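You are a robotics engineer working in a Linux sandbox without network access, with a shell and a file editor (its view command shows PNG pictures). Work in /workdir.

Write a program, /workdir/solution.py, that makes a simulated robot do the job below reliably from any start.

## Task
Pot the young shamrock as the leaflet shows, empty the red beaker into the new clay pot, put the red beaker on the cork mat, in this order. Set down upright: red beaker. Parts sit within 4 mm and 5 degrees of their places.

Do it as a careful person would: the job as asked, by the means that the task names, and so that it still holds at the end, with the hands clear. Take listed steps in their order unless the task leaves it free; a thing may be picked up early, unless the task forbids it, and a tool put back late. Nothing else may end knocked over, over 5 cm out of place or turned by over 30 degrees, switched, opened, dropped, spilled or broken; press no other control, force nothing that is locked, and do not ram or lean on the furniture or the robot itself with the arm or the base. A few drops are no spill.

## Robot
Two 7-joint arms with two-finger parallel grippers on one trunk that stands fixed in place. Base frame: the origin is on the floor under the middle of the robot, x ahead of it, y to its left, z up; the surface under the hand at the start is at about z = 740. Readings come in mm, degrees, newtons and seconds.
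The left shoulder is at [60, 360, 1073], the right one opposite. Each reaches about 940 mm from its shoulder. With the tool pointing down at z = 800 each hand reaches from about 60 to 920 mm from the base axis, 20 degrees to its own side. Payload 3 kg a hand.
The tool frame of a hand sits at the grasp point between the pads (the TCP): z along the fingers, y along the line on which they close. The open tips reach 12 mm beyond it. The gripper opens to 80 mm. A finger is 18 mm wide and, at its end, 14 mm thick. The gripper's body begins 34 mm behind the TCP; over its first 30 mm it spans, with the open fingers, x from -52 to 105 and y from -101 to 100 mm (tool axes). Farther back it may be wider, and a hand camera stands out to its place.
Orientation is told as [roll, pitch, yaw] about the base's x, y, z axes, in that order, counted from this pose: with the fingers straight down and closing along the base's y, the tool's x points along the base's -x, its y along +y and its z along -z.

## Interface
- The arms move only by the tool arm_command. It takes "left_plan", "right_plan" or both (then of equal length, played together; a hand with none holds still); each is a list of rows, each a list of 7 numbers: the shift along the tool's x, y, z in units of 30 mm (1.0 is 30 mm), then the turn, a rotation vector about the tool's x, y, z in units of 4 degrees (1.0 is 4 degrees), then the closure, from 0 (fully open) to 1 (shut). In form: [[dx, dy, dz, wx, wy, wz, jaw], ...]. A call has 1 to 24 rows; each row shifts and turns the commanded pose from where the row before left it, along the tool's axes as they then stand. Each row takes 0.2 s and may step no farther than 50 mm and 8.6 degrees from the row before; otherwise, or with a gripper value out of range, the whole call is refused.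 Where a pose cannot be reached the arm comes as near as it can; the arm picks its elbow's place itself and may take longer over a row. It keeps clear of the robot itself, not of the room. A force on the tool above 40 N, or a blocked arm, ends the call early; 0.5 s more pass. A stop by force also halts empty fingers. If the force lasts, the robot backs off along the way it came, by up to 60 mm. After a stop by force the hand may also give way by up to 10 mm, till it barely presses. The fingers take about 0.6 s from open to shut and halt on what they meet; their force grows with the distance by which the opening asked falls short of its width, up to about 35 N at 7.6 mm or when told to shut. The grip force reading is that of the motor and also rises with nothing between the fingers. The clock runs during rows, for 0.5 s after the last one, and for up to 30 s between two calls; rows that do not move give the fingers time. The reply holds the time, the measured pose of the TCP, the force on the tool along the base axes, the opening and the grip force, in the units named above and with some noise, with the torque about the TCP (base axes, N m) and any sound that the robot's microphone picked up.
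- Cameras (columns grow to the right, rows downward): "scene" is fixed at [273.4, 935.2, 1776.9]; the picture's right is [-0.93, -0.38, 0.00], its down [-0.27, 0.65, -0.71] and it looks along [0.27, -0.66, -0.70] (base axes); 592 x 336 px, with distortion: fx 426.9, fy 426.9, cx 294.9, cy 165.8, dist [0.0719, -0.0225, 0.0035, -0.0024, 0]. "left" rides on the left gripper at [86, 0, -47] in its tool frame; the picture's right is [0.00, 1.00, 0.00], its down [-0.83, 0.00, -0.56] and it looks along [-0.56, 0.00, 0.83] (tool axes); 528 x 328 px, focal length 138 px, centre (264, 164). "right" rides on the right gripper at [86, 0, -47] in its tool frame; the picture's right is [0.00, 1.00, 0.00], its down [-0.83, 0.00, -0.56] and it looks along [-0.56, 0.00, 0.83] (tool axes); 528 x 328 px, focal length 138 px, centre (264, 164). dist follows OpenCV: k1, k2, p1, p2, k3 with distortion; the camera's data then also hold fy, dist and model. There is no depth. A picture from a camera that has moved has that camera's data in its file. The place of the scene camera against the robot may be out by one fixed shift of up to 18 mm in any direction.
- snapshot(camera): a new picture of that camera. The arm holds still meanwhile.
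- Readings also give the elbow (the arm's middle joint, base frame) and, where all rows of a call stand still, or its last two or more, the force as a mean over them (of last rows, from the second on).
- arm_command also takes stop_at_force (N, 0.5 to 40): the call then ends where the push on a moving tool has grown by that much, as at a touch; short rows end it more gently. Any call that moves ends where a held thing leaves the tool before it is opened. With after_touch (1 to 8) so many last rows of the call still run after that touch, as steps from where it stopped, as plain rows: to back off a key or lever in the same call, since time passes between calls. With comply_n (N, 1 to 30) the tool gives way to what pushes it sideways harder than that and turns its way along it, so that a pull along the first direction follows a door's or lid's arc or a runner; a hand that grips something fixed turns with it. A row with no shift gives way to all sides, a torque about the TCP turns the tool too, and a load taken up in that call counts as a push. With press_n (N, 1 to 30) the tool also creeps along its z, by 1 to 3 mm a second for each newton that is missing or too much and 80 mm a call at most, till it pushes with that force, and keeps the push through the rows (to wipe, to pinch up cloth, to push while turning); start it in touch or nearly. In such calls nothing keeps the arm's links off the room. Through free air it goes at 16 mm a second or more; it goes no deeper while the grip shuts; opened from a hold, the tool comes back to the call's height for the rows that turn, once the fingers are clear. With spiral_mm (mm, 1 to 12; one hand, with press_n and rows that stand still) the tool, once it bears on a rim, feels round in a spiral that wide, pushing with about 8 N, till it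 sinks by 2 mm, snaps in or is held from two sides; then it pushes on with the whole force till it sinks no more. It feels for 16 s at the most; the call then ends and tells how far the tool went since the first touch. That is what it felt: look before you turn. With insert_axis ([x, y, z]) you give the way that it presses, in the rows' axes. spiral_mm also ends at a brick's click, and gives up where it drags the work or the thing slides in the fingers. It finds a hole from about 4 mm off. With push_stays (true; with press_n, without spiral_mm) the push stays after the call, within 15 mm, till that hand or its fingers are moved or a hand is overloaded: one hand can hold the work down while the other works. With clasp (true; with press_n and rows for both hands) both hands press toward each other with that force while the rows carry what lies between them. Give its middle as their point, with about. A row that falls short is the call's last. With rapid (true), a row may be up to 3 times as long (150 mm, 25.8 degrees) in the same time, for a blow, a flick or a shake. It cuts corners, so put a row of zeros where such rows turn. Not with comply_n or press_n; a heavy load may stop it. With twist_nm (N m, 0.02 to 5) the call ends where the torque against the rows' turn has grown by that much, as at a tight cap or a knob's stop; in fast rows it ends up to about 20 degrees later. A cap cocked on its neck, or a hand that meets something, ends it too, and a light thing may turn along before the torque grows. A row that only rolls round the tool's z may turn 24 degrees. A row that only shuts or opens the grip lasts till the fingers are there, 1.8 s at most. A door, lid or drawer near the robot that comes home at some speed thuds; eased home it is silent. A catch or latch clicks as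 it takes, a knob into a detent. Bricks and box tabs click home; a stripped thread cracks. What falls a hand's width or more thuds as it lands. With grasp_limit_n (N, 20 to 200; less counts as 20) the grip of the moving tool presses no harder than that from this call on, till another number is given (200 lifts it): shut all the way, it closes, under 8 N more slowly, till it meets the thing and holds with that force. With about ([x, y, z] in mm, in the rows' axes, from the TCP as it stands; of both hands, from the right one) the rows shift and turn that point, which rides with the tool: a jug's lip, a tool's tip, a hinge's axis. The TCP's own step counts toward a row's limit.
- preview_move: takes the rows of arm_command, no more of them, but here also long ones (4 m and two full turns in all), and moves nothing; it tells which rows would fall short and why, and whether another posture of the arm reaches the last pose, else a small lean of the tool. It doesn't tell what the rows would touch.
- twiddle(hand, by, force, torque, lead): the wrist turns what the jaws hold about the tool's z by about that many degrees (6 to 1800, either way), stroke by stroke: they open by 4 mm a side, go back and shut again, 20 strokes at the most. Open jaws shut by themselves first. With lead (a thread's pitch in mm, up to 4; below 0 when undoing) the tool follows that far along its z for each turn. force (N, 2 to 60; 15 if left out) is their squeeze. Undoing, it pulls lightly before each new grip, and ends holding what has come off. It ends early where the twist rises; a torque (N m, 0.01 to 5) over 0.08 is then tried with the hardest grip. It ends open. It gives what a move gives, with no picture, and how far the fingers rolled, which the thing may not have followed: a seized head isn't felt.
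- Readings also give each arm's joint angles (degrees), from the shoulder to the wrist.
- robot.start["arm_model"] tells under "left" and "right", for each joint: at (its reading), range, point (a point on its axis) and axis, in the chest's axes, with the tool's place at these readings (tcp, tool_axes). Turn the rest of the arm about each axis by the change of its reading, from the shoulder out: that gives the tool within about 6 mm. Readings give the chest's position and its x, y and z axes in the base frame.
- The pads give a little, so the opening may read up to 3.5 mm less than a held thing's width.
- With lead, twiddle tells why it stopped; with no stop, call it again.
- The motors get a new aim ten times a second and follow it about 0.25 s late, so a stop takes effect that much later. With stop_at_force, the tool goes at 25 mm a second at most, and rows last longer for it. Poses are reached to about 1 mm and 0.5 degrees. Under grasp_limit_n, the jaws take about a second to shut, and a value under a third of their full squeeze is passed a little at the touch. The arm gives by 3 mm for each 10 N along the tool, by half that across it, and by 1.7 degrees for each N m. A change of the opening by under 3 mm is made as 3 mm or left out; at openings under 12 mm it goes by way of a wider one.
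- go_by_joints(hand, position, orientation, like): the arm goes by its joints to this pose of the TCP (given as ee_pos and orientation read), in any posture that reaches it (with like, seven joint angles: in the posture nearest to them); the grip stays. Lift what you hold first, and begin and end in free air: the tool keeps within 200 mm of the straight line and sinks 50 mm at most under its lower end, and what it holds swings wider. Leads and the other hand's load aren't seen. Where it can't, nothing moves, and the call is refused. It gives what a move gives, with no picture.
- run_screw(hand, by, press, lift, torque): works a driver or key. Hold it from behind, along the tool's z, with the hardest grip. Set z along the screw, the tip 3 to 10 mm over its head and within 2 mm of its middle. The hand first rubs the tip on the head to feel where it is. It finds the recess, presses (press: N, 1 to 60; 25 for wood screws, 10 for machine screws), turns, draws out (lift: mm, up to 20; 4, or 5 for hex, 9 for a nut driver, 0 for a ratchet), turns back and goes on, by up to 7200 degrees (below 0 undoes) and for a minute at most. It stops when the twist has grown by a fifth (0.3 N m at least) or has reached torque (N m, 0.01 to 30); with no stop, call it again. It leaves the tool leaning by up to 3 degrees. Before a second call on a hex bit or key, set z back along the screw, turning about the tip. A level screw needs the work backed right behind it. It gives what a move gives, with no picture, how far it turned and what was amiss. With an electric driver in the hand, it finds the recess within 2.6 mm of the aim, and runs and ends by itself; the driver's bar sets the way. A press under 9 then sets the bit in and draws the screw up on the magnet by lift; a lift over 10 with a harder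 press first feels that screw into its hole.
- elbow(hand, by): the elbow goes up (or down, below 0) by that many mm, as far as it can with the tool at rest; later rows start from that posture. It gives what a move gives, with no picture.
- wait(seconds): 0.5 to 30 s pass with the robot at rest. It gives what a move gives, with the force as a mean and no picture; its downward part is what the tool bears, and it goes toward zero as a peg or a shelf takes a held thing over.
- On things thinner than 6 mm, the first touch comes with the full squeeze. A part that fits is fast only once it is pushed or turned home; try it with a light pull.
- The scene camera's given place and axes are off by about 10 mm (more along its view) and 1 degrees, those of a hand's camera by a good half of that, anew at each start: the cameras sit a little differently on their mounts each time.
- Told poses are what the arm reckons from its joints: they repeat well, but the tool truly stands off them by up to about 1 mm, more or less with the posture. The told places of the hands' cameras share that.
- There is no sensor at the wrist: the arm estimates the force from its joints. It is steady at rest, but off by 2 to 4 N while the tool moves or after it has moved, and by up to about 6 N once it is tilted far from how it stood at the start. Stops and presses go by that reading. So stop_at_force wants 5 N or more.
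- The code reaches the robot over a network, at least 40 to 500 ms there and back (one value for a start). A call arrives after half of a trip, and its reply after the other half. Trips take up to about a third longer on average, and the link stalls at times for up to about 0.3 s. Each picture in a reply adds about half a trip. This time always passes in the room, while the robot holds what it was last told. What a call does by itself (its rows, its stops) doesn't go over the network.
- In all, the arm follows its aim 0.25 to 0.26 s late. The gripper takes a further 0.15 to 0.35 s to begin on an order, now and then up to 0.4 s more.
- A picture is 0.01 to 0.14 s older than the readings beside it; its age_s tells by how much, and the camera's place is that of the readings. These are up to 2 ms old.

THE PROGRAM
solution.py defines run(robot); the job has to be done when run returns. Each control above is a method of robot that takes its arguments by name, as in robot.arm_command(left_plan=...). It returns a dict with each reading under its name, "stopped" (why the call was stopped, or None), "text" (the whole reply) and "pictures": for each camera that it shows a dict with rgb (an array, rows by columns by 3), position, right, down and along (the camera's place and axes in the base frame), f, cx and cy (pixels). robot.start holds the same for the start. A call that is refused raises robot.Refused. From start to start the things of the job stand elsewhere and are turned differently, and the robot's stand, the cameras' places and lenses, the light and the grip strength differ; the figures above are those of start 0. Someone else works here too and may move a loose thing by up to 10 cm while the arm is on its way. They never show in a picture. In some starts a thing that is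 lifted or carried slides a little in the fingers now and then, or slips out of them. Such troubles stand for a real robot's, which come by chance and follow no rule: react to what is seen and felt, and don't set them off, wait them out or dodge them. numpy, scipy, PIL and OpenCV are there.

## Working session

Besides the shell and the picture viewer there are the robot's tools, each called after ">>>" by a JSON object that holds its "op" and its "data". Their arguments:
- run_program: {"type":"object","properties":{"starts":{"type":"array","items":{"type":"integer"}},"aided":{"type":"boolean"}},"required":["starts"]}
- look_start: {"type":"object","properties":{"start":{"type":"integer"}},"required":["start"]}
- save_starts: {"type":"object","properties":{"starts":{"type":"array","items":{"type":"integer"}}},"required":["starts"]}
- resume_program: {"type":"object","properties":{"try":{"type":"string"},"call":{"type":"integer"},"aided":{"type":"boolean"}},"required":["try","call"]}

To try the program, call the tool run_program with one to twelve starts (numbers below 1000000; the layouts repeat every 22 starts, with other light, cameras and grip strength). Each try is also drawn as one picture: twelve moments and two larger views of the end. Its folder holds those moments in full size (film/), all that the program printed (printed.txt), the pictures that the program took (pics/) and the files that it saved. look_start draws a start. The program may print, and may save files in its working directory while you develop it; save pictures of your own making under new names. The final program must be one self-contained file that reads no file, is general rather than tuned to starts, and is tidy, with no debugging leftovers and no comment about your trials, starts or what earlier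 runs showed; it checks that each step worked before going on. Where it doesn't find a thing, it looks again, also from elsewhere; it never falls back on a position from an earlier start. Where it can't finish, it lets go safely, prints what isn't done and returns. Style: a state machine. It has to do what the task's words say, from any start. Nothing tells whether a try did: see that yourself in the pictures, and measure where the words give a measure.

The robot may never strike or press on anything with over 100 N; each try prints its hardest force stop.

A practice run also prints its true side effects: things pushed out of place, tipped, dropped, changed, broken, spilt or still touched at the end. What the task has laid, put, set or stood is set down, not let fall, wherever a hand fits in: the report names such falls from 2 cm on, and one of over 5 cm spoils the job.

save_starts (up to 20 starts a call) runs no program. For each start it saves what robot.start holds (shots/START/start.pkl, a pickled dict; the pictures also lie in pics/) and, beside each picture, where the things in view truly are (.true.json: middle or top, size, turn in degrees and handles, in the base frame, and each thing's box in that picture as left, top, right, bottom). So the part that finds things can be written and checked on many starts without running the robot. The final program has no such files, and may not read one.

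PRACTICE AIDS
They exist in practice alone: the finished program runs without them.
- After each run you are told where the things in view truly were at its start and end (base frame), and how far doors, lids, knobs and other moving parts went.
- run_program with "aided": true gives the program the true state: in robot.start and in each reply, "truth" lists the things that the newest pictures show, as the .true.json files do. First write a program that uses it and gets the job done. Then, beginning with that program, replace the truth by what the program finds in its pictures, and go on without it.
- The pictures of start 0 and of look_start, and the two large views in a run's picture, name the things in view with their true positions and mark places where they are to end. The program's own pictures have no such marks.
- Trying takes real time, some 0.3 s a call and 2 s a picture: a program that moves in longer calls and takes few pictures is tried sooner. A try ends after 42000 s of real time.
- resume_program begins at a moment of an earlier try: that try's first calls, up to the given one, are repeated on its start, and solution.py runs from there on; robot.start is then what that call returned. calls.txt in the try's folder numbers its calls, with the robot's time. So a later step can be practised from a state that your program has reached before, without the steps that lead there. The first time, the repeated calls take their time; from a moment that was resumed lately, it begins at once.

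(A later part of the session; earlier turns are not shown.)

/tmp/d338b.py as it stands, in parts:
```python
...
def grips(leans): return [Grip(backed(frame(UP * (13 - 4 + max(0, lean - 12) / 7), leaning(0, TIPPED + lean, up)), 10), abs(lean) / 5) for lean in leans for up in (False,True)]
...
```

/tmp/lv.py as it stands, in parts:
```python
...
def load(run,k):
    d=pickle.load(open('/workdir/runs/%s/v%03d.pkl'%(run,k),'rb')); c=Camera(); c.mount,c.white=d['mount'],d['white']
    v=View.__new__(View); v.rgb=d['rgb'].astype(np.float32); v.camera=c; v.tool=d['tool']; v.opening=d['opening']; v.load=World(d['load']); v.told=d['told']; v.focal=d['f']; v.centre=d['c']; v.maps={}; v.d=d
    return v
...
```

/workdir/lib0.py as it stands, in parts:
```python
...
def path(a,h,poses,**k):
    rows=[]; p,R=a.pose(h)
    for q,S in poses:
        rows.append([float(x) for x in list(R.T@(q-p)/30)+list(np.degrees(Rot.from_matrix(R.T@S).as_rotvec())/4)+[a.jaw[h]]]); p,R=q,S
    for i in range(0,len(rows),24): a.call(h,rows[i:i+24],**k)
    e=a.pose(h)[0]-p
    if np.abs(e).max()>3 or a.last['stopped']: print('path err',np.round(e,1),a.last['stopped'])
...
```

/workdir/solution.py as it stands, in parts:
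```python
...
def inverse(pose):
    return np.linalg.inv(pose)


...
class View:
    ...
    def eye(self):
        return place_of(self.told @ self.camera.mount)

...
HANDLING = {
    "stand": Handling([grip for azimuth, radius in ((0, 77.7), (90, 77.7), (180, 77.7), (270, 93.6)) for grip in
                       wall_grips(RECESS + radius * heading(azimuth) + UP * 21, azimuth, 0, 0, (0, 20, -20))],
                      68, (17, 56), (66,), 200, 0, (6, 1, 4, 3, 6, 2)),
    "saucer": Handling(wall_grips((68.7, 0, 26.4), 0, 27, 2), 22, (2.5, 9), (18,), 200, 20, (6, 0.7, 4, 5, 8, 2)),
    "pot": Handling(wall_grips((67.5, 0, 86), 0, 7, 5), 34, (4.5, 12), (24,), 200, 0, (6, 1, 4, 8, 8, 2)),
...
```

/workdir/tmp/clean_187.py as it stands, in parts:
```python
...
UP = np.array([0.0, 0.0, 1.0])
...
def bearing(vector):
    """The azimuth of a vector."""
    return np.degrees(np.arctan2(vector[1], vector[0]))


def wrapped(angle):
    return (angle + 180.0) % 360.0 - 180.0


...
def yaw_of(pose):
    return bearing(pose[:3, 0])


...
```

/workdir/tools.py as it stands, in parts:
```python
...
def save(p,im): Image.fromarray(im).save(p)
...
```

```bash
cd /workdir && cat xw.sh; echo ----; cat build.sh; echo ---; cat mkresume.py; echo ---; cat /tmp/fl2.py; echo ---; ls /tmp/*.py /tmp/*.sh | tr '\n' ' '; df -h /workdir | tail -1
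```

```text
#!/bin/bash
cat src/*.py > solution.py; echo "SIDE='$1'; ACTS=$2" >> solution.py; cat /tmp/x_w.py >> solution.py
----
#!/bin/bash
# build.sh [debug [extra tail]]
cd /workdir; cat src/*.py > solution.py
[ -n "$1" ] && cat debug_tail.py >> solution.py
[ -n "$2" ] && cat "$2" >> solution.py
python3 -m py_compile solution.py && wc -l solution.py
---
# mkresume.py run view first_todo -> prints tail that restores the job's state
import sys,pickle,glob,lib0
run,i,first=sys.argv[1],int(sys.argv[2]),sys.argv[3]; cams={}
for k in range(1,i+1):
    d=pickle.load(open('/workdir/runs/%s/v%03d.pkl'%(run,k),'rb')); cams[d['side']]=(d['mount'],d['white'])
    if k==11: g=d['world']
for k in range(i+1,200):
    if all(c[1] is not None for c in cams.values()): break
    e=pickle.load(open('/workdir/runs/%s/v%03d.pkl'%(run,k),'rb'))
    if cams[e['side']][1] is None: cams[e['side']]=(e['mount'],e['white'])
st=dict(cams={k:(m.tolist(),w.tolist()) for k,(m,w) in cams.items()},world={k:p.tolist() for k,p in d['world'].items()},g={k:p.tolist() for k,p in g.items()},side=d['side'],truth=d['truth'])
print('STATE=%r\nFIRST=%r\nMODEL=%r'%(st,first,lib0.MODEL))
print('''
_J=Job.__init__
def _init(self,robot):
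    robot.start.setdefault('arm_model',MODEL); robot.start.setdefault('chest position',[0,0,1072.9]); robot.start.setdefault('chest axes',np.eye(3).tolist())
    _J(self,robot); robot.T.update(STATE['truth'])
    if 'left_ee_pos' not in self.readings: self.readings.update(robot.wait(seconds=.5))
    for a in self.arms:
        self.cameras[a].mount,self.cameras[a].white=map(np.array,STATE['cams'][a.side])
        if a.side==STATE['side']: self.arm=a
    self.world=World({k:np.array(p) for k,p in STATE['world'].items()}); self.todo=self.todo[self.todo.index(FIRST):]
    self.ground=cv2.convexHull(np.vstack([apply(np.array(p),SHAPES[n].skin)[:,:2] for n,p in STATE['g'].items()]).astype(np.float32))
    self.survey=lambda:self.choose
Job.__init__=_init
''')
---
import sys,glob,json
from PIL import Image, ImageDraw
import numpy as np, cv2
runs=[r for p in sys.argv[1:] for r in sorted(glob.glob('/workdir/runs/%s_*'%p))]
W=Image.new('RGB',(6*250,250*((len(runs)+5)//6)+250*((len(runs)+5)//6)))
for k,r in enumerate(runs):
    F=sorted(glob.glob(r+'/pics/*.png'))
    for row,(f,h) in enumerate(((F[-2],16),(F[-1],85))):
        im=Image.open(f).convert('RGB'); d=json.load(open(f[:-4]+'.json'))
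        p=np.array([0,0,-1.]); u=d['cx']+d['f']*(p@d['right'])/(p@d['along']); v=d['cy']+d['f']*(p@d['down'])/(p@d['along'])
        c=im.crop((int(u-h),int(v-h),int(u+h),int(v+h)))
        if row==0:
            a=cv2.GaussianBlur(np.array(c).astype(np.float32),(0,0),0.7); a=a*110/np.median(a[10:22,10:22,0]); c=Image.fromarray(a.clip(0,255).astype(np.uint8))
        else: c=Image.fromarray((255*(np.array(c)/255)**.6).astype(np.uint8))
        c=c.resize((250,250),Image.BICUBIC); ImageDraw.Draw(c).text((3,3),r.split('start')[1],fill=(0,0,255))
        W.paste(c,(k%6*250,k//6*500+row*250))
W.save('/workdir/tmp/a.png')
---
/tmp/a1.py /tmp/b1.py /tmp/b2.py /tmp/b3.py /tmp/b9.py /tmp/ba.py /tmp/ba2.py /tmp/back.py /tmp/bg.py /tmp/bk.py /tmp/bk0.py /tmp/bk1.py /tmp/bk2.py /tmp/bk3.py /tmp/br.py /tmp/br2.py /tmp/br3.py /tmp/c1.py /tmp/c5.py /tmp/c6.py /tmp/cov.py /tmp/cov2.py /tmp/covl.py /tmp/cr.py /tmp/cr2.py /tmp/cr3.py /tmp/cs.py /tmp/d1.py /tmp/d338.py /tmp/d338b.py /tmp/d338c.py /tmp/d5.py /tmp/d6.py /tmp/dbg.py /tmp/dl.py /tmp/dp.py /tmp/e.py /tmp/e1.py /tmp/e2.py /tmp/e3.py /tmp/e4.py /tmp/e5.py /tmp/e6.py /tmp/ev.py /tmp/f1.py /tmp/f5.py /tmp/f6.py /tmp/film.py /tmp/fin.py /tmp/fl.py /tmp/fl2.py /tmp/fl3.py /tmp/floors.py /tmp/ft.py /tmp/ft2.py /tmp/ft3.py /tmp/ft4.py /tmp/ft5.py /tmp/ft6.py /tmp/g1.py /tmp/g2.py /tmp/g3.py /tmp/g4.py /tmp/g5.py /tmp/g6.py /tmp/g7.py /tmp/gap.py /tmp/gap2.py /tmp/h1.py /tmp/h2.py /tmp/h3.py /tmp/h4.py /tmp/heap.py /tmp/j3.py /tmp/j4.py /tmp/k1.py /tmp/k2.py /tmp/keep.py /tmp/l8.py /tmp/lay.py /tmp/lf.sh /tmp/line.py /tmp/lips.py /tmp/lips2.py /tmp/ln.sh /tmp/lv.py /tmp/m1.py /tmp/m73.py /tmp/m75.py /tmp/mc.py /tmp/mem.py /tmp/model.py /tmp/nu.py /tmp/nu2.py /tmp/nu3.py /tmp/nu4.py /tmp/nu5.py /tmp/nu6.py /tmp/off.py /tmp/p1.py /tmp/p2.py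 /tmp/p3.py /tmp/p4.py /tmp/p5.py /tmp/p6.py /tmp/pc.py /tmp/pl.py /tmp/pl1.py /tmp/pl2.py /tmp/pl3.py /tmp/pl4.py /tmp/pm.py /tmp/pn.py /tmp/pn2.py /tmp/pn3.py /tmp/pn4.py /tmp/pn5.py /tmp/ps.py /tmp/ps2.py /tmp/ps3.py /tmp/pv.py /tmp/pw.py /tmp/pw2.py /tmp/pw3.py /tmp/pw4.py /tmp/pw5.py /tmp/pw6.py /tmp/q.py /tmp/q1.py /tmp/q2.py /tmp/r.py /tmp/r1.py /tmp/r1024.py /tmp/r1024b.py /tmp/r166.py /tmp/r168.py /tmp/r168b.py /tmp/r3.py /tmp/r4.py /tmp/rel.py /tmp/rel_b.py /tmp/rn.py /tmp/rs.py /tmp/rw.py /tmp/s6.py /tmp/s7.py /tmp/sag.py /tmp/sag2.py /tmp/sb.sh /tmp/sd.py /tmp/sheet.py /tmp/sl.py /tmp/so.py /tmp/so2.py /tmp/st1.py /tmp/st11.py /tmp/st11h.py /tmp/st2.py /tmp/st51.py /tmp/st6.py /tmp/st8h.py /tmp/sum.py /tmp/survey_tail.py /tmp/sv.py /tmp/t.py /tmp/t1.py /tmp/t2.py /tmp/t3.py /tmp/t4.py /tmp/t5.py /tmp/t6.py /tmp/tail.py /tmp/tb.py /tmp/tb2.py /tmp/tl.py /tmp/top.py /tmp/tp.py /tmp/tq.py /tmp/ua.py /tmp/unused.py /tmp/v.py /tmp/v0.py /tmp/v1.py /tmp/v2.py /tmp/v3.py /tmp/v4.py /tmp/v5.py /tmp/va.py /tmp/vb.py /tmp/vc.py /tmp/vd.py /tmp/ve.py /tmp/vf.py /tmp/vg.py /tmp/vl.py /tmp/wb.py /tmp/wk.py /tmp/x_a.py /tmp/x_arm.py /tmp/x_b.py /tmp/x_d.py /tmp/x_drop.py /tmp/x_f.py /tmp/x_l.py /tmp/x_n.py /tmp/x_n_full.py /tmp/x_n_rel.py /tmp/x_p.py /tmp/x_plant.py /tmp/x_plant0.py /tmp/x_pour.py /tmp/x_q.py /tmp/x_r.py /tmp/x_rel.py /tmp/x_rel2.py /tmp/x_rel3.py /tmp/x_s.py /tmp/x_slip.py /tmp/x_t.py /tmp/x_w.py /tmp/x_watch.py /tmp/xf.sh /tmp/xg.sh /tmp/xn.sh /tmp/xp.sh /tmp/xq.sh /tmp/xt.sh /tmp/z1.py /tmp/z2.py /tmp/z3.py /dev/vda        252G   17G   65G  21% /
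```

```bash
cd /workdir && cat > /tmp/fl4.py <<'E'
import sys,glob,json
from PIL import Image, ImageDraw
import numpy as np, cv2
starts=sys.argv[1:]
runs=[sorted(glob.glob('/workdir/runs/*_start%s'%s))[-1] for s in starts]
S=220
W=Image.new('RGB',(len(runs)*S,S))
for k,r in enumerate(runs):
    F=sorted(glob.glob(r+'/pics/*.png'),key=lambda f:int(f.split('/')[-1].split('_')[0])); f=F[-2]; h=16
    im=Image.open(f).convert('RGB'); d=json.load(open(f[:-4]+'.json'))
    p=np.array([0,0,-1.]); u=d['cx']+d['f']*(p@d['right'])/(p@d['along']); v=d['cy']+d['f']*(p@d['down'])/(p@d['along'])
    c=np.array(im.crop((int(u-h),int(v-h),int(u+h),int(v+h)))).astype(np.float32)
    print(r,len(F),np.round(d['position']),np.median(c[11:21,11:21].reshape(-1,3),axis=0),c[11:21,11:21].reshape(-1,3).std(0).round(1))
    c=Image.fromarray((c*120/np.median(c[11:21,11:21,0])).clip(0,255).astype(np.uint8)).resize((S,S),Image.NEAREST); ImageDraw.Draw(c).text((3,3),r.split('start')[1],fill=(0,0,255)); W.paste(c,(k*S,0))
W.save('/workdir/tmp/a.png')
E
python3 /tmp/fl4.py 1052 1058 1062 1064 1068 1071 1080; cat /tmp/x_w.py; ls runs/187_start1080; grep -n "def darkness" -A14 solution.py; grep -n "def follow" -A48 solution.py
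```

```text
/workdir/runs/157_start1052 133 [ 605. -369. 1076.] [14.  3.  2.] [2.2 2.  1.9]
/workdir/runs/174_start1058 101 [ 648. -246. 1076.] [8. 1. 1.] [3.  1.7 1.4]
/workdir/runs/174_start1062 136 [ 608. -420. 1076.] [17.  3.  2.] [1.9 1.1 0.9]
/workdir/runs/179_start1064 106 [ 732. -481. 1076.] [13.  3.  4.] [4.3 2.4 2.3]
/workdir/runs/179_start1068 125 [ 619. -321. 1075.] [13.  3.  3.] [3.6 1.9 1.8]
/workdir/runs/185_start1071 186 [ 651. -374. 1076.] [13.  3.  3.] [3.3 1.  1.1]
/workdir/runs/187_start1080 106 [ 646. -246. 1076.] [11.   2.5  2. ] [2.  1.2 1.2]


def run(robot):
    R = dict(robot.start)
    side = SIDE
    try:
        arm = Arm(robot, side, R)
    except Exception as e:
        print('keys', list(R), e); raise
    arm.closure = 1.0
    def snap(tag):
        p = robot.snapshot(camera=side)["pictures"][side]
        from PIL import Image, ImageDraw
        im = Image.fromarray(p['rgb']).rotate(180).crop((134, 120, 394, 290))
        im = Image.fromarray((255 * (np.array(im) / 255) ** .55).astype(np.uint8))
        ImageDraw.Draw(im).text((3, 3), tag, fill=(0, 0, 255)); tiles.append(im)
        W = Image.new('RGB', (6 * 260, 170 * ((len(tiles) + 5) // 6)))
        for k, t in enumerate(tiles): W.paste(t, (k % 6 * 260, k // 6 * 170))
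        W.save('wake.png')
    tiles = []
    held = inverse(HANDLING['beaker'].grips[0].tool)
    home = arm.pose
    B = home @ held
    down = bearing(-UP @ B[:3, :3])
    lip = apply(B, np.array([29 * heading(down) + UP * 140]))[0]
    level = unit(np.cross(UP, B[:3, 2]))
    def tip(deg):
        return frame(lip, turning(level * deg)) @ frame(-lip) @ home
    def roll(deg):
        return B @ upright(yaw=deg) @ inverse(held)
    def shake(vec, n=12, **o):
        vec = np.array(vec, float) / 30
        rows = [[*vec, 0, 0, 0, 1]] + [[*(2 * vec * (-1) ** k), 0, 0, 0, 1] for k in range(1, n)] + [[*(vec * (-1) ** n), 0, 0, 0, 1]]
        arm.command(rows, **o); arm.follow([home])
    snap('start')
    for a in ACTS:
        eval(a); snap(a)
calls.txt
film
film.png
pics
printed.txt
solution.py
734:def darkness(views, world, points):
735-    """How dark some points look in red, against the table, in the views that show them; 0 if none does."""
736-    levels = np.concatenate([view.sample(view.rgb[..., 0], view.shown(points, world)) / view.camera.white[0]
737-                             for view in views])
738-    return 1 - np.median(levels) if len(levels) else 0.0
739-
740-
741-def fit_holes(views, region, ground):
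742-    """The drainage disc's pose in a region of a plane, from its seven holes: its colour is too like the table's."""
743-    grid, patch = grid_of(region, 1.0), raised(grid_of([(-19, 20)] * 2, 1.0), 0)
744-    fits = []
745-    for view in views:
746-        pixels = view.project(apply(ground, raised(grid, SHAPES["drainage disc"].height))).astype(np.float32)
747-        plan = np.log(cv2.remap(view.rgb[..., 1], pixels, None, cv2.INTER_LINEAR) + 5)
748-        spread = np.sqrt(np.abs(cv2.blur(plan ** 2, (39, 39)) - cv2.blur(plan, (39, 39)) ** 2) + 1e-4)
387:    def follow(self, poses, step=30.0, turn=6.0, linger=1e-3, shake=0.0, **options):
388-        """Move through the poses, easing in and out. True if the tool got there.
389-
390-        A row goes at most a step and a turn, and each leg lingers for at least so many rows. The tool may shake to
391-        and fro along its x on the way.
392-        """
393-        track = [self.pose] + list(poses)
394-        efforts = [max(*np.divide(apart(a, b), (step, turn)), linger) for a, b in zip(track, track[1:])]
395-        marks = np.concatenate([[0.0], np.cumsum(efforts)])
396-        calls = int(np.ceil(marks[-1] / 22))
397-        count = int(np.ceil(marks[-1] / calls + 1.6))
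398-        pace = np.minimum(1.0, np.minimum(np.arange(1, count + 1), np.arange(count, 0, -1)) / 2.5)
399-        for call in range(calls):
400-            rows, last = [], self.pose
401-            for row, mark in enumerate((call + np.cumsum(pace) / pace.sum()) * marks[-1] / calls, 1):
402-                leg = min(np.searchsorted(marks, mark), len(efforts)) - 1
403-                pose = blend(track[leg], track[leg + 1], (mark - marks[leg]) / efforts[leg])
404-                pose = pose @ frame((shake * (-1) ** row * (row < count), 0.0, 0.0))
405-                shift = last[:3, :3].T @ (place_of(pose) - place_of(last))
406-                rows.append([*(shift / 30).tolist(), *(turn_between(last, pose) / 4).tolist(), self.closure])
407-                last = pose
408-            self.command(rows, **options)
409-            distance, angle = apart(self.pose, last)
410-            if self.readings["stopped"] or distance > 5 or angle > 3:
411-                return False
412-        return True
413-
414-    def swing(self, pose, joints):
415-        """Go by the joints to a pose, in the posture nearest to the given one. True if the tool got there."""
416-        angles = Rotation.from_matrix(pose[:3, :3] @ POINTING_DOWN).as_euler("xyz", degrees=True)
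417-        try:
418-            self.readings.update(self.robot.go_by_joints(hand=self.side, position=place_of(pose).tolist(),
419-                                                         orientation=angles.tolist(),
420-                                                         like=np.degrees(joints).tolist()))
421-        except self.robot.Refused:
422-            return False
423-        distance, angle = apart(self.pose, pose)
424-        return distance < 8 and angle < 4
425-
426-    def set_jaws(self, opening, **options):
427-        self.closure = float(np.clip(1 - opening / 80, 0.0, 1.0))
428-        self.command([[0.0] * 6 + [self.closure]], **options)
429-        self.slipped = False
430-
431-
432-# ------------------------------------------------------------------------------------------------------ vision
433-
434-# Spans of hue, saturation and brightness, all from logarithms of the colour against that of the table top.
435-ANY = (-999.0, 999.0)
```

View /workdir/tmp/a.png

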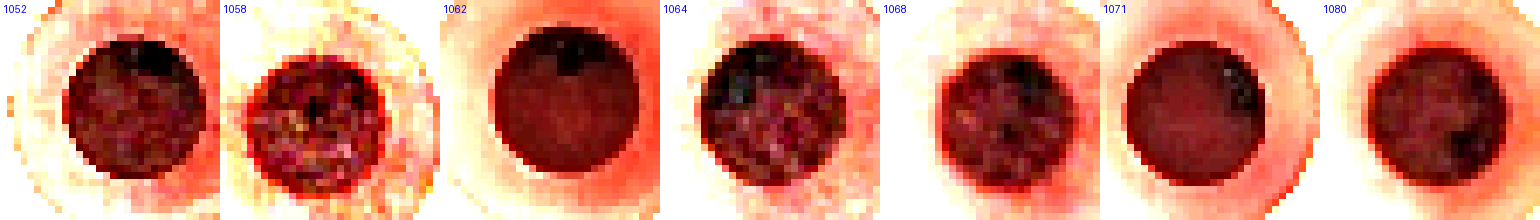

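```bash
cd /workdir && cat > /tmp/tilt.py <<'E'
import sys,glob,json,os
sys.path.insert(0,'/workdir')
from PIL import Image, ImageDraw
import numpy as np
import importlib.util
sp=importlib.util.spec_from_file_location('S','/workdir/tmp/clean_187.py'); S=importlib.util.module_from_spec(sp); sp.loader.exec_module(S)
starts=sys.argv[1:]
runs=[sorted(glob.glob('/workdir/runs/*_start%s'%s))[-1] for s in starts]
held=S.inverse(S.HANDLING['beaker'].grips[0].tool)
CAM=np.eye(4); CAM[:3,0]=(0,1,0); CAM[:3,1]=(-.83,0,-.56); CAM[:3,2]=(-.56,0,.83); CAM[:3,3]=(86,0,-47)
N=5
W=Image.new('RGB',(N*300,200*len(runs)))
for k,r in enumerate(runs):
    F=sorted(glob.glob(r+'/pics/*.png'),key=lambda f:int(f.split('/')[-1].split('_')[0]))
    T=[]
    for f in F:
        d=json.load(open(f[:-4]+'.json')); C=np.eye(4); C[:3,0]=d['right']; C[:3,1]=d['down']; C[:3,2]=d['along']; C[:3,3]=d['position']
        B=C@np.linalg.inv(CAM)@held; T.append(np.degrees(np.arccos(np.clip(B[2,2],-1,1))))
    T=np.array(T); idx=[i for i in range(len(F)) if i>len(F)-30]; m=max(idx,key=lambda i:T[i])
    print(r,[(os.path.basename(F[i])[:3],int(T[i])) for i in range(m-8,m+2)])
    for j,i in enumerate(range(m-3,m+2)):
        im=Image.open(F[i]).convert('RGB').rotate(180).crop((134,110,394,283)).resize((300,200),Image.BICUBIC)
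        im=Image.fromarray((255*(np.array(im)/255)**.55).astype(np.uint8)); ImageDraw.Draw(im).text((3,3),'%s %s %d'%(r.split('start')[1],os.path.basename(F[i])[:3],T[i]),fill=(0,0,255)); W.paste(im,(j*300,k*200))
W.save('/workdir/tmp/a.png')
E
python3 /tmp/tilt.py 1052 1062 1064 1068 1071 1080; grep -n '"beaker": *Handling\|"beaker": Handling' -A4 solution.py; sed -n 876,936p solution.py
```

```text
/workdir/runs/157_start1052 [('372', 122), ('375', 123), ('377', 124), ('379', 126), ('381', 127), ('383', 133), ('385', 139), ('387', 145), ('389', 151), ('395', 2)]
/workdir/runs/174_start1062 [('429', 122), ('432', 123), ('434', 124), ('436', 126), ('438', 127), ('440', 133), ('442', 139), ('444', 146), ('446', 152), ('452', 2)]
/workdir/runs/179_start1064 [('319', 122), ('321', 123), ('323', 124), ('326', 125), ('328', 127), ('330', 133), ('332', 139), ('334', 146), ('336', 151), ('342', 2)]
/workdir/runs/179_start1068 [('371', 122), ('374', 123), ('376', 125), ('378', 126), ('380', 127), ('382', 134), ('384', 140), ('386', 146), ('388', 152), ('394', 2)]
/workdir/runs/185_start1071 [('634', 122), ('636', 123), ('638', 125), ('641', 126), ('643', 127), ('645', 133), ('647', 139), ('649', 146), ('651', 151), ('656', 2)]
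/workdir/runs/187_start1080 [('332', 122), ('334', 124), ('336', 125), ('338', 126), ('340', 127), ('342', 134), ('344', 140), ('346', 146), ('349', 152), ('354', 2)]
932:    "beaker": Handling([Grip(backed(frame(UP * 70, leaning(0, 89.5, True)), 2), 0)],
933-                       80, (49, 58), (80, 62, 80, 62, 80), 200, 0, (6, 0.5, 2, 1, 8, 1)),
934-}
935-DISCS = ("drainage disc", "coir disc")
936-ROUND = ("saucer", "pot", *DISCS, "beaker")
Grip = namedtuple("Grip", "tool cost")

# How a thing is handled: its grips, the jaws' opening before the grip, on the thing and by stages after it, the
# squeeze, how far above its seat it may be let go where the hand fits no deeper, and its play in the tool's axes.
# The beaker may cling to one pad, so the jaws close in on it again to nudge it off.
Handling = namedtuple("Handling", "grips gap widths release squeeze drop play")

# The hand does not reach the pot's floor. A disc that falls flat may skid far aside, so it is let go tipped.
TIPPED = 9.0

# How far things move along their x while they are let go: away from a hand at the rim, or toward a low edge.
DRIFTS = {"saucer": -0.7, "pot": -0.5, "drainage disc": -0.3, "coir disc": 1.7}


def wall_grips(point, azimuth, lean, depth, sways=(0,)):
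    """One finger on each side of a wall that faces an azimuth; the fingers lean inward and may sway along it."""
    return [Grip(backed(frame(point, leaning(azimuth + 180, lean) @ turning(UP * side) @ turning((0, sway, 0))),
                        abs(sway) / 7 - depth), abs(sway) / 20) for side in (90, -90) for sway in sways]


def disc_grips(height):
    """The more the hand leans in the pot, the farther the disc has to fall; the last leans only serve to fetch it."""
    return [Grip(backed(frame(UP * (height - 4 + max(0, lean - 12) / 7), leaning(0, TIPPED + lean, camera_up)), 10),
                 abs(lean) / 5) for lean in (0, 7, -7, 14, -14, 19, 25, 31) for camera_up in (False, True)]


def tuft_grip(azimuth, radius, aside, height, skew, lean, cost):
    """A pinch on one tuft of leaves: the root ball is too soft to be gripped."""
    place = radius * heading(azimuth) + aside * heading(azimuth + 90) + UP * height
    return Grip(frame(place, leaning(azimuth + 180 + skew, lean)), cost)


def edge_grip(y, azimuth, lean, cost):
    """A pinch across the lying label, with the fingertips almost on the ground."""
    axes = leaning(azimuth, lean, True)
    height = 0.7 - (corners(fingers(0)[0]) @ axes[2]).min()
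    return Grip(inverse(LYING["label"]) @ frame((0, y, height), axes), cost)


HANDLING = {
    "stand": Handling([grip for azimuth, radius in ((0, 77.7), (90, 77.7), (180, 77.7), (270, 93.6)) for grip in
                       wall_grips(RECESS + radius * heading(azimuth) + UP * 21, azimuth, 0, 0, (0, 20, -20))],
                      68, (17, 56), (66,), 200, 0, (6, 1, 4, 3, 6, 2)),
    "saucer": Handling(wall_grips((68.7, 0, 26.4), 0, 27, 2), 22, (2.5, 9), (18,), 200, 20, (6, 0.7, 4, 5, 8, 2)),
    "pot": Handling(wall_grips((67.5, 0, 86), 0, 7, 5), 34, (4.5, 12), (24,), 200, 0, (6, 1, 4, 8, 8, 2)),
    "drainage disc": Handling(disc_grips(12), 78, (51, 58), (57, 62), 20, 36, (3, 1, 3, 0, 0, 0)),
    "coir disc": Handling(disc_grips(13), 78, (51, 58), (57, 62), 20, 24, (3, 1, 3, 0, 0, 0)),
    "shamrock": Handling([tuft_grip(17, 13, -1.5, 104, -11, 22, 0), tuft_grip(17, 13, -1.5, 104, -11, 29, 0.3),
                          tuft_grip(165, 12, 2, 110, -4, 23, 2), tuft_grip(165, 12, 2, 110, -4, 29, 2.3),
                          tuft_grip(235, 13.5, 0, 105, -13, 13, 6), tuft_grip(306, 14, -6, 107, -13, 15, 10),
                          tuft_grip(306, 14, -6, 107, -13, 24, 12), tuft_grip(91, 8, 0, 109, -18, 15, 16)],
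                         80, (28, 41), (44, 80), 20, 0, (4, 4, 1, 3, 3, 0)),
    "label": Handling([Grip(frame(UP * height, leaning(90, lean)), cost)
                       for lean, height, cost in ((20, 38, 0), (28, 38, 1), (35, 38, 2), (13, 42, 1.5), (7, 47, 3),
                                                  (19, 48, 3), (28, 48, 3), (-19, 48, 3), (-28, 48, 3))],
                      72, (52, 57), (68,), 200, 0, (3, 0.5, 3, 0.5, 6, 1)),
    "beaker": Handling([Grip(backed(frame(UP * 70, leaning(0, 89.5, True)), 2), 0)],
                       80, (49, 58), (80, 62, 80, 62, 80), 200, 0, (6, 0.5, 2, 1, 8, 1)),
}
DISCS = ("drainage disc", "coir disc")
ROUND = ("saucer", "pot", *DISCS, "beaker")
```

View /workdir/tmp/a.png

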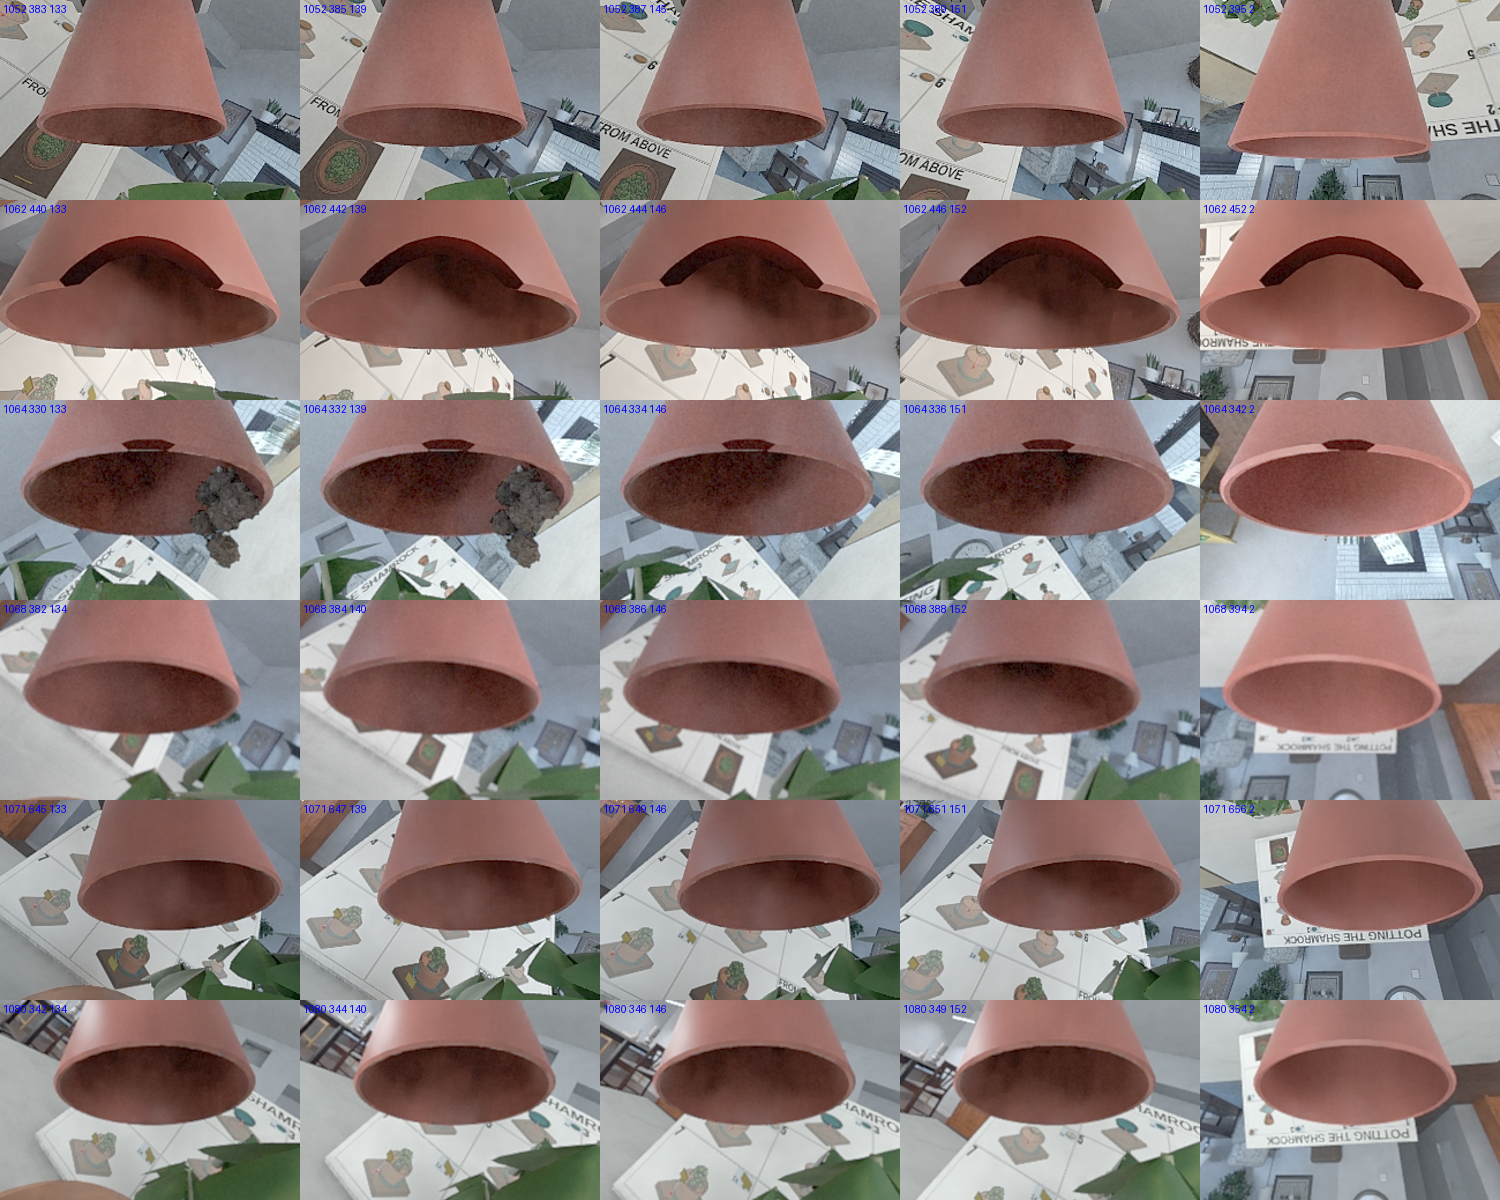

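```bash
cd /workdir && sed -n '330,400p' runs/187_start1080/calls.txt | cut -c1-220; wc runs/187_start1080/calls.txt; sed -n 335,386p solution.py; grep -n "def examine" -A34 solution.py
```

```text
 329 1316 7438 runs/187_start1080/calls.txt
        back = axes[:, 4] * np.sign(np.sum(axes[:, 4] * (elbow - wrist), axis=1, keepdims=True))
        balls = [(place_of(backed(poses, depth)), radius) for depth, radius in ((150, 48), (HAND, 56), (245, 50))]
        balls += [(wrist + out * aside + up * back, radius) for out, up, radius in FOREARM]
        centres, radii = zip(*balls, (elbow, 65))
        return (world.distance(np.stack(centres, axis=1), 90.0) - radii).min(axis=1)

    def trace(self, joints, poses, caution):
        """The postures on a way through poses, with the least motion of the joints, and the worst strain on it."""
        postures, joints = [], joints[None]
        for pose in poses:
            joints, reached = self.converge(joints, pose, 5, elbow_up=False)
            if not reached[0]:
                return None, np.inf
            postures.append(joints[0])
        postures = np.array(postures)
        return postures, self.strain(postures, caution).max()


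class Arm:
    """One arm with its gripper. Both arms share one dict that holds the newest readings."""

    def __init__(self, robot, side, readings):
        self.robot, self.side, self.readings = robot, side, readings
        self.chain = Chain(readings["arm_model"][side], readings["chest position"], readings["chest axes"])
        self.outward = self.chain.outward
        self.closure, self.slipped, self.daring = 0.0, False, False

    def read(self, name):
        return self.readings[self.side + "_" + name]

    @property
    def pose(self):
        axes = Rotation.from_euler("xyz", self.read("orientation"), degrees=True).as_matrix() @ POINTING_DOWN
        return frame(self.read("ee_pos"), axes)

    @property
    def joints(self):
        return np.radians(self.read("joint angles"))

    @property
    def opening(self):
        return self.read("opening")

    @property
    def caution(self):
        """The share of its margins that a plan keeps: with a thing in hand or as a last resort, a tight way will do."""
        return 0.3 if self.closure == 1 or self.daring else 1.0

    def command(self, rows, **options):
        self.readings.update(self.robot.arm_command(**{self.side + "_plan": rows}, **options))
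        self.slipped |= "left the tool" in str(self.readings["stopped"])

1789:    def examine(self, name, *bearers):
1790-        """Measure a thing, and those that bear it, from close above; the list of views is empty if it is not there."""
1791-        _, across, axis, foot = self.world[name][:3].T
1792-        eye = foot + (axis * FOLIAGE_EYE if name == "shamrock" else UP * (SHAPES[name].height + 190))
1793-        for view in self.look_from(eye - 130 * across * (name == "label"), foot):
1794-            self.watch(view)
1795-            self.doubted.update(bearer for bearer in bearers if not self.confirm(bearer, view))
1796-            result = (fit_foliage(view, self.world[name]) if name == "shamrock"
1797-                      else measure(name, view, self.world, RESTING))
1798-            if result.support > SURE:
1799-                self.note(name, result.pose)
1800-                return [view]
1801-        return []
1802-
1803-    def seek(self, name):
1804-        """Look for a thing round its last place, then all over the table. True if it is found."""
1805-        def found(views, region, base=TABLE):
1806-            if name not in LYING:
1807-                return self.inspect(name, views, region) if name in ROUND else self.find(name, views, region, base)
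1808-            standing = self.find(name, views, region, base) and self.examine(name)
1809-            if base == TABLE:
1810-                return standing or self.inspect(name, views, region)
1811-            # Higher up, it stands straight only in its seat.
1812-            return standing and name in self.stack()
1813-
1814-        if name in self.world:
1815-            views, last = [], self.world[name]
1816-            for side in (1, -1):
1817-                views += self.look_round(place_of(last), side)
1818-                familiar = views and name != "shamrock" and (name not in ROUND or name in self.stack())
1819-                # No search finds the mat under the beaker, so its outline is looked for farther round.
1820-                result = familiar and measure(name, views[-1], self.world, RESTING if name == "mat" else NUDGED)
1821-                if result and result.count >= FEW and result.support > 0.75:
1822-                    # A glance past a load is too coarse for small corrections.
1823-                    if self.held is None or np.linalg.norm(place_of(result.pose - last)) > 5:
```

```bash
cd /workdir && cat > /tmp/side.py <<'E'
import sys,glob,json,os
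from PIL import Image
import numpy as np, cv2
import importlib.util
sp=importlib.util.spec_from_file_location('S','/workdir/tmp/clean_187.py'); S=importlib.util.module_from_spec(sp); sp.loader.exec_module(S)
held=S.inverse(S.HANDLING['beaker'].grips[0].tool)
CAM=np.eye(4); CAM[:3,0]=(0,1,0); CAM[:3,1]=(-.83,0,-.56); CAM[:3,2]=(-.56,0,.83); CAM[:3,3]=(86,0,-47)
for s in sys.argv[1:]:
    r=sorted(glob.glob('/workdir/runs/*_start%s'%s))[-1]
    F=sorted(glob.glob(r+'/pics/*.png'),key=lambda f:int(f.split('/')[-1].split('_')[0])); Bs=[]
    for f in F:
        d=json.load(open(f[:-4]+'.json')); C=np.eye(4); C[:3,0]=d['right']; C[:3,1]=d['down']; C[:3,2]=d['along']; C[:3,3]=d['position']
        Bs.append(C@np.linalg.inv(CAM)@held)
    T=np.array([np.degrees(np.arccos(np.clip(B[2,2],-1,1))) for B in Bs]); m=max(range(len(F)-30,len(F)),key=lambda i:T[i])
    down=S.bearing(-S.UP@Bs[m][:3,:3]); last=max(i for i in range(m,len(F)) if T[i]<10)
    d=json.load(open(F[-2][:-4]+'.json')); im=np.array(Image.open(F[-2]).convert('RGB')).astype(np.float32)[...,0]; im=cv2.GaussianBlur(im,(0,0),1)
    # floor centre = centroid of dark disc
    p=np.array([0,0,-1.]); u=d['cx']+d['f']*(p@d['right'])/(p@d['along']); v=d['cy']+d['f']*(p@d['down'])/(p@d['along'])
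    yy,xx=np.mgrid[:im.shape[0],:im.shape[1]]; M=(np.hypot(xx-u,yy-v)<15)&(im<25); cu,cv=xx[M].mean(),yy[M].mean()
    M2=np.hypot(xx-cu,yy-cv)<8; k=np.argmin(np.where(M2,im,999)); du,dv=xx.ravel()[k]-cu,yy.ravel()[k]-cv
    ray=lambda u,v:(lambda w:w/-w[2])(np.array(d['along'])+(u-d['cx'])/d['f']*np.array(d['right'])+(v-d['cy'])/d['f']*np.array(d['down']))
    w=ray(cu+du,cv+dv)-ray(cu,cv)
    print(s,'pour-down side in beaker %.0f'%down,'crumb side in beaker %.0f'%S.wrapped(S.bearing(w)-S.yaw_of(Bs[last])),'r px %.1f'%np.hypot(du,dv), 'n after',len(F)-m, 'tilts',T[m:].round().tolist())
E
python3 /tmp/side.py 1052 1062 1064 1068 1069 1071 1080
```

```text
1052 pour-down side in beaker -60 crumb side in beaker -68 r px 7.5 n after 16 tilts [152.0, 3.0, 3.0, 62.0, 3.0, 3.0, 3.0, 3.0, 3.0, 3.0, 3.0, 3.0, 3.0, 3.0, 61.0, 75.0]
1062 pour-down side in beaker -90 crumb side in beaker -79 r px 6.8 n after 5 tilts [152.0, 3.0, 3.0, 62.0, 62.0]
1064 pour-down side in beaker 89 crumb side in beaker -8 r px 7.3 n after 5 tilts [152.0, 3.0, 3.0, 62.0, 62.0]
1068 pour-down side in beaker -60 crumb side in beaker -59 r px 7.3 n after 7 tilts [153.0, 3.0, 3.0, 3.0, 3.0, 62.0, 76.0]
1069 pour-down side in beaker -60 crumb side in beaker -99 r px 7.4 n after 5 tilts [152.0, 3.0, 3.0, 62.0, 62.0]
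1071 pour-down side in beaker -59 crumb side in beaker -134 r px 7.5 n after 5 tilts [152.0, 3.0, 3.0, 62.0, 61.0]
1080 pour-down side in beaker -61 crumb side in beaker 162 r px 4.5 n after 5 tilts [152.0, 3.0, 3.0, 62.0, 76.0]
```

```bash
cd /workdir && sed -n 19,106p solution.py | grep -E "^def |^[A-Z_, ]+ =" ; sed -n 256,333p solution.py; ls runs/179_start1064/pics | tail -24; ls runs/174_start1062/pics | tail -12;  ls runs/187_start1080/pics | tail -12; grep -E "^ ?33[4-9]" runs/179_start1064/calls.txt; grep -n "CAMERA\|MOUNT" solution.py | head
```

```text
TABLE = 740.0
UP = np.array([0.0, 0.0, 1.0])
POINTING_DOWN = np.diag([-1.0, 1.0, -1.0])
def heading(azimuth):
def bearing(vector):
def wrapped(angle):
def frame(position=(0.0, 0.0, 0.0), axes=np.eye(3)):
def turning(vector):
def upright(x=0.0, y=0.0, z=0.0, yaw=0.0):
def shifted(pose, offset):
def backed(pose, distance):
def inverse(pose):
def place_of(pose):
def yaw_of(pose):
def apply(pose, points):
def turn_between(first, second):
def apart(first, second):
def blend(first, second, share):
def leaning(azimuth, lean, camera_up=False):
def unit(vectors):


class Chain:
    """The kinematics of one arm, for many postures at once."""

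    def __init__(self, model, chest, chest_axes):
        axes, origin = np.array(chest_axes, float).T, np.array(chest, float)
        self.at = np.radians(model["at"])
        self.low, self.high = np.radians(model["range"]).T
        self.points = np.array(model["point"]) @ axes.T + origin
        self.axes = unit(np.array(model["axis"]) @ axes.T)
        self.tool = frame(axes @ model["tcp"] + origin, axes @ np.array(model["tool_axes"]).T)
        self.cross = np.array([np.cross(np.eye(3), axis) for axis in self.axes])
        self.shoulder = self.points[0]
        self.outward = np.sign(self.shoulder[1])

    def forward(self, joints):
        """The tool's poses, and a point on each joint's axis with its direction."""
        count = len(joints)
        turned, moved = np.tile(np.eye(3), (count, 1, 1)), np.zeros((count, 3))
        points, axes = np.empty((count, 7, 3)), np.empty((count, 7, 3))
        for j, cross in enumerate(self.cross):
            points[:, j], axes[:, j] = turned @ self.points[j] + moved, turned @ self.axes[j]
            angle = (joints[:, j] - self.at[j])[:, None, None]
            turned = turned @ (np.eye(3) + np.sin(angle) * cross + (1 - np.cos(angle)) * (cross @ cross))
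            moved = points[:, j] - turned @ self.points[j]
        poses = np.tile(np.eye(4), (count, 1, 1))
        poses[:, :3, :3], poses[:, :3, 3] = turned, moved
        return poses @ self.tool, points, axes

    def converge(self, joints, goals, rounds, elbow_up):
        """Postures near the given ones that reach the goals, if asked with the elbow up, and whether they do."""
        joints = joints.copy()
        for left in range(rounds, -1, -1):
            poses, points, axes = self.forward(joints)
            twist = Rotation.from_matrix(goals[..., :3, :3] @ np.swapaxes(poses[:, :3, :3], 1, 2)).as_rotvec()
            error = np.hstack([(place_of(goals) - place_of(poses)) / 300, twist])
            size = np.linalg.norm(error, axis=1)
            if not left:
                return joints, size < 0.004
            error *= np.minimum(1.0, 0.4 / np.maximum(size, 1e-9))[:, None]
            effect = np.concatenate([np.cross(axes, place_of(poses)[:, None] - points) / 300, axes], axis=2)
            drift = np.zeros_like(joints)
            drift[:, 2] = -0.2 * joints[:, 2] * (elbow_up and left > 2)
            error -= np.einsum("nj,njk->nk", drift, effect)
            normal = np.swapaxes(effect, 1, 2) @ effect + 1e-3 * np.eye(6)
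            joints += drift + (effect @ np.linalg.solve(normal, error[..., None]))[..., 0]
            joints[:, :6] = np.clip(joints[:, :6], self.low[:6], self.high[:6])

    def strain(self, joints, caution):
        """How awkward postures are; infinite next to a joint's stop, a stretched elbow or a straight wrist."""
        room = np.degrees(np.minimum(joints - self.low, self.high - joints))
        room[:, 3] = np.minimum(room[:, 3], np.degrees(joints[:, 3]) - 32)
        room[:, 5] = np.minimum(room[:, 5], np.degrees(joints[:, 5]) - 8)
        return np.where(room.min(axis=1) > 7 * caution, ((14 / np.maximum(room, 1.0)) ** 2).sum(axis=1), np.inf)

    def solve(self, goals, caution=1.0):
        """The easiest posture for each goal, and its strain."""
        wrists = np.radians([0.0, 100.0, -100.0])
        goals = np.repeat(goals, len(wrists), axis=0)
        reach = place_of(backed(goals, HAND)) - self.shoulder
        seeds = np.tile(np.radians([0.0, 20.0, 0.0, 95.0, 0.0, 85.0, 0.0]), (len(goals), 1))
        seeds[:, 0] = np.arctan2(reach[:, 1], reach[:, 0]) * self.axes[0, 2]
        seeds[:, 4] = np.resize(wrists, len(goals))
        poses, _, axes = self.forward(seeds)
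        roll = np.swapaxes(poses[:, :3, :3], 1, 2) @ goals[:, :3, :3]
        sense = np.sum(axes[:, 6] * poses[:, :3, 2], axis=1)
        seeds[:, 6] = sense * np.arctan2(roll[:, 1, 0] - roll[:, 0, 1], roll[:, 0, 0] + roll[:, 1, 1])
        joints, reached = self.converge(seeds, goals, 24, elbow_up=True)
        joints[:, 6] = (joints[:, 6] - self.low[6]) % (2 * np.pi) + self.low[6]
        strain = np.where(reached, self.strain(joints, caution), np.inf).reshape(-1, len(wrists))
        best = strain.argmin(axis=1)
        each = np.arange(len(best))
        return joints.reshape(-1, len(wrists), 7)[each, best], strain[each, best]

    def clearance(self, joints, world):
        """The gap that wrist and forearm leave in each posture; the forearm joins the wrist from within."""
        poses, points, axes = self.forward(joints)
321_right.json
321_right.png
323_right.json
323_right.png
326_right.json
326_right.png
328_right.json
328_right.png
330_right.json
330_right.png
332_right.json
332_right.png
334_right.json
334_right.png
336_right.json
336_right.png
342_right.json
342_right.png
345_right.json
345_right.png
358_right.json
358_right.png
361_right.json
361_right.png
444_right.json
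444_right.png
446_right.json
446_right.png
452_right.json
452_right.png
455_right.json
455_right.png
468_right.json
468_right.png
470_right.json
470_right.png
346_right.json
346_right.png
349_right.json
349_right.png
354_right.json
354_right.png
356_right.json
356_right.png
370_right.json
370_right.png
372_right.json
372_right.png
481:MOUNTED = (4.0, 4.0, 8.0, 0.6, 0.6, 0.6)
689:    spreads = {**freedom, **dict.fromkeys(cameras, MOUNTED)}
```

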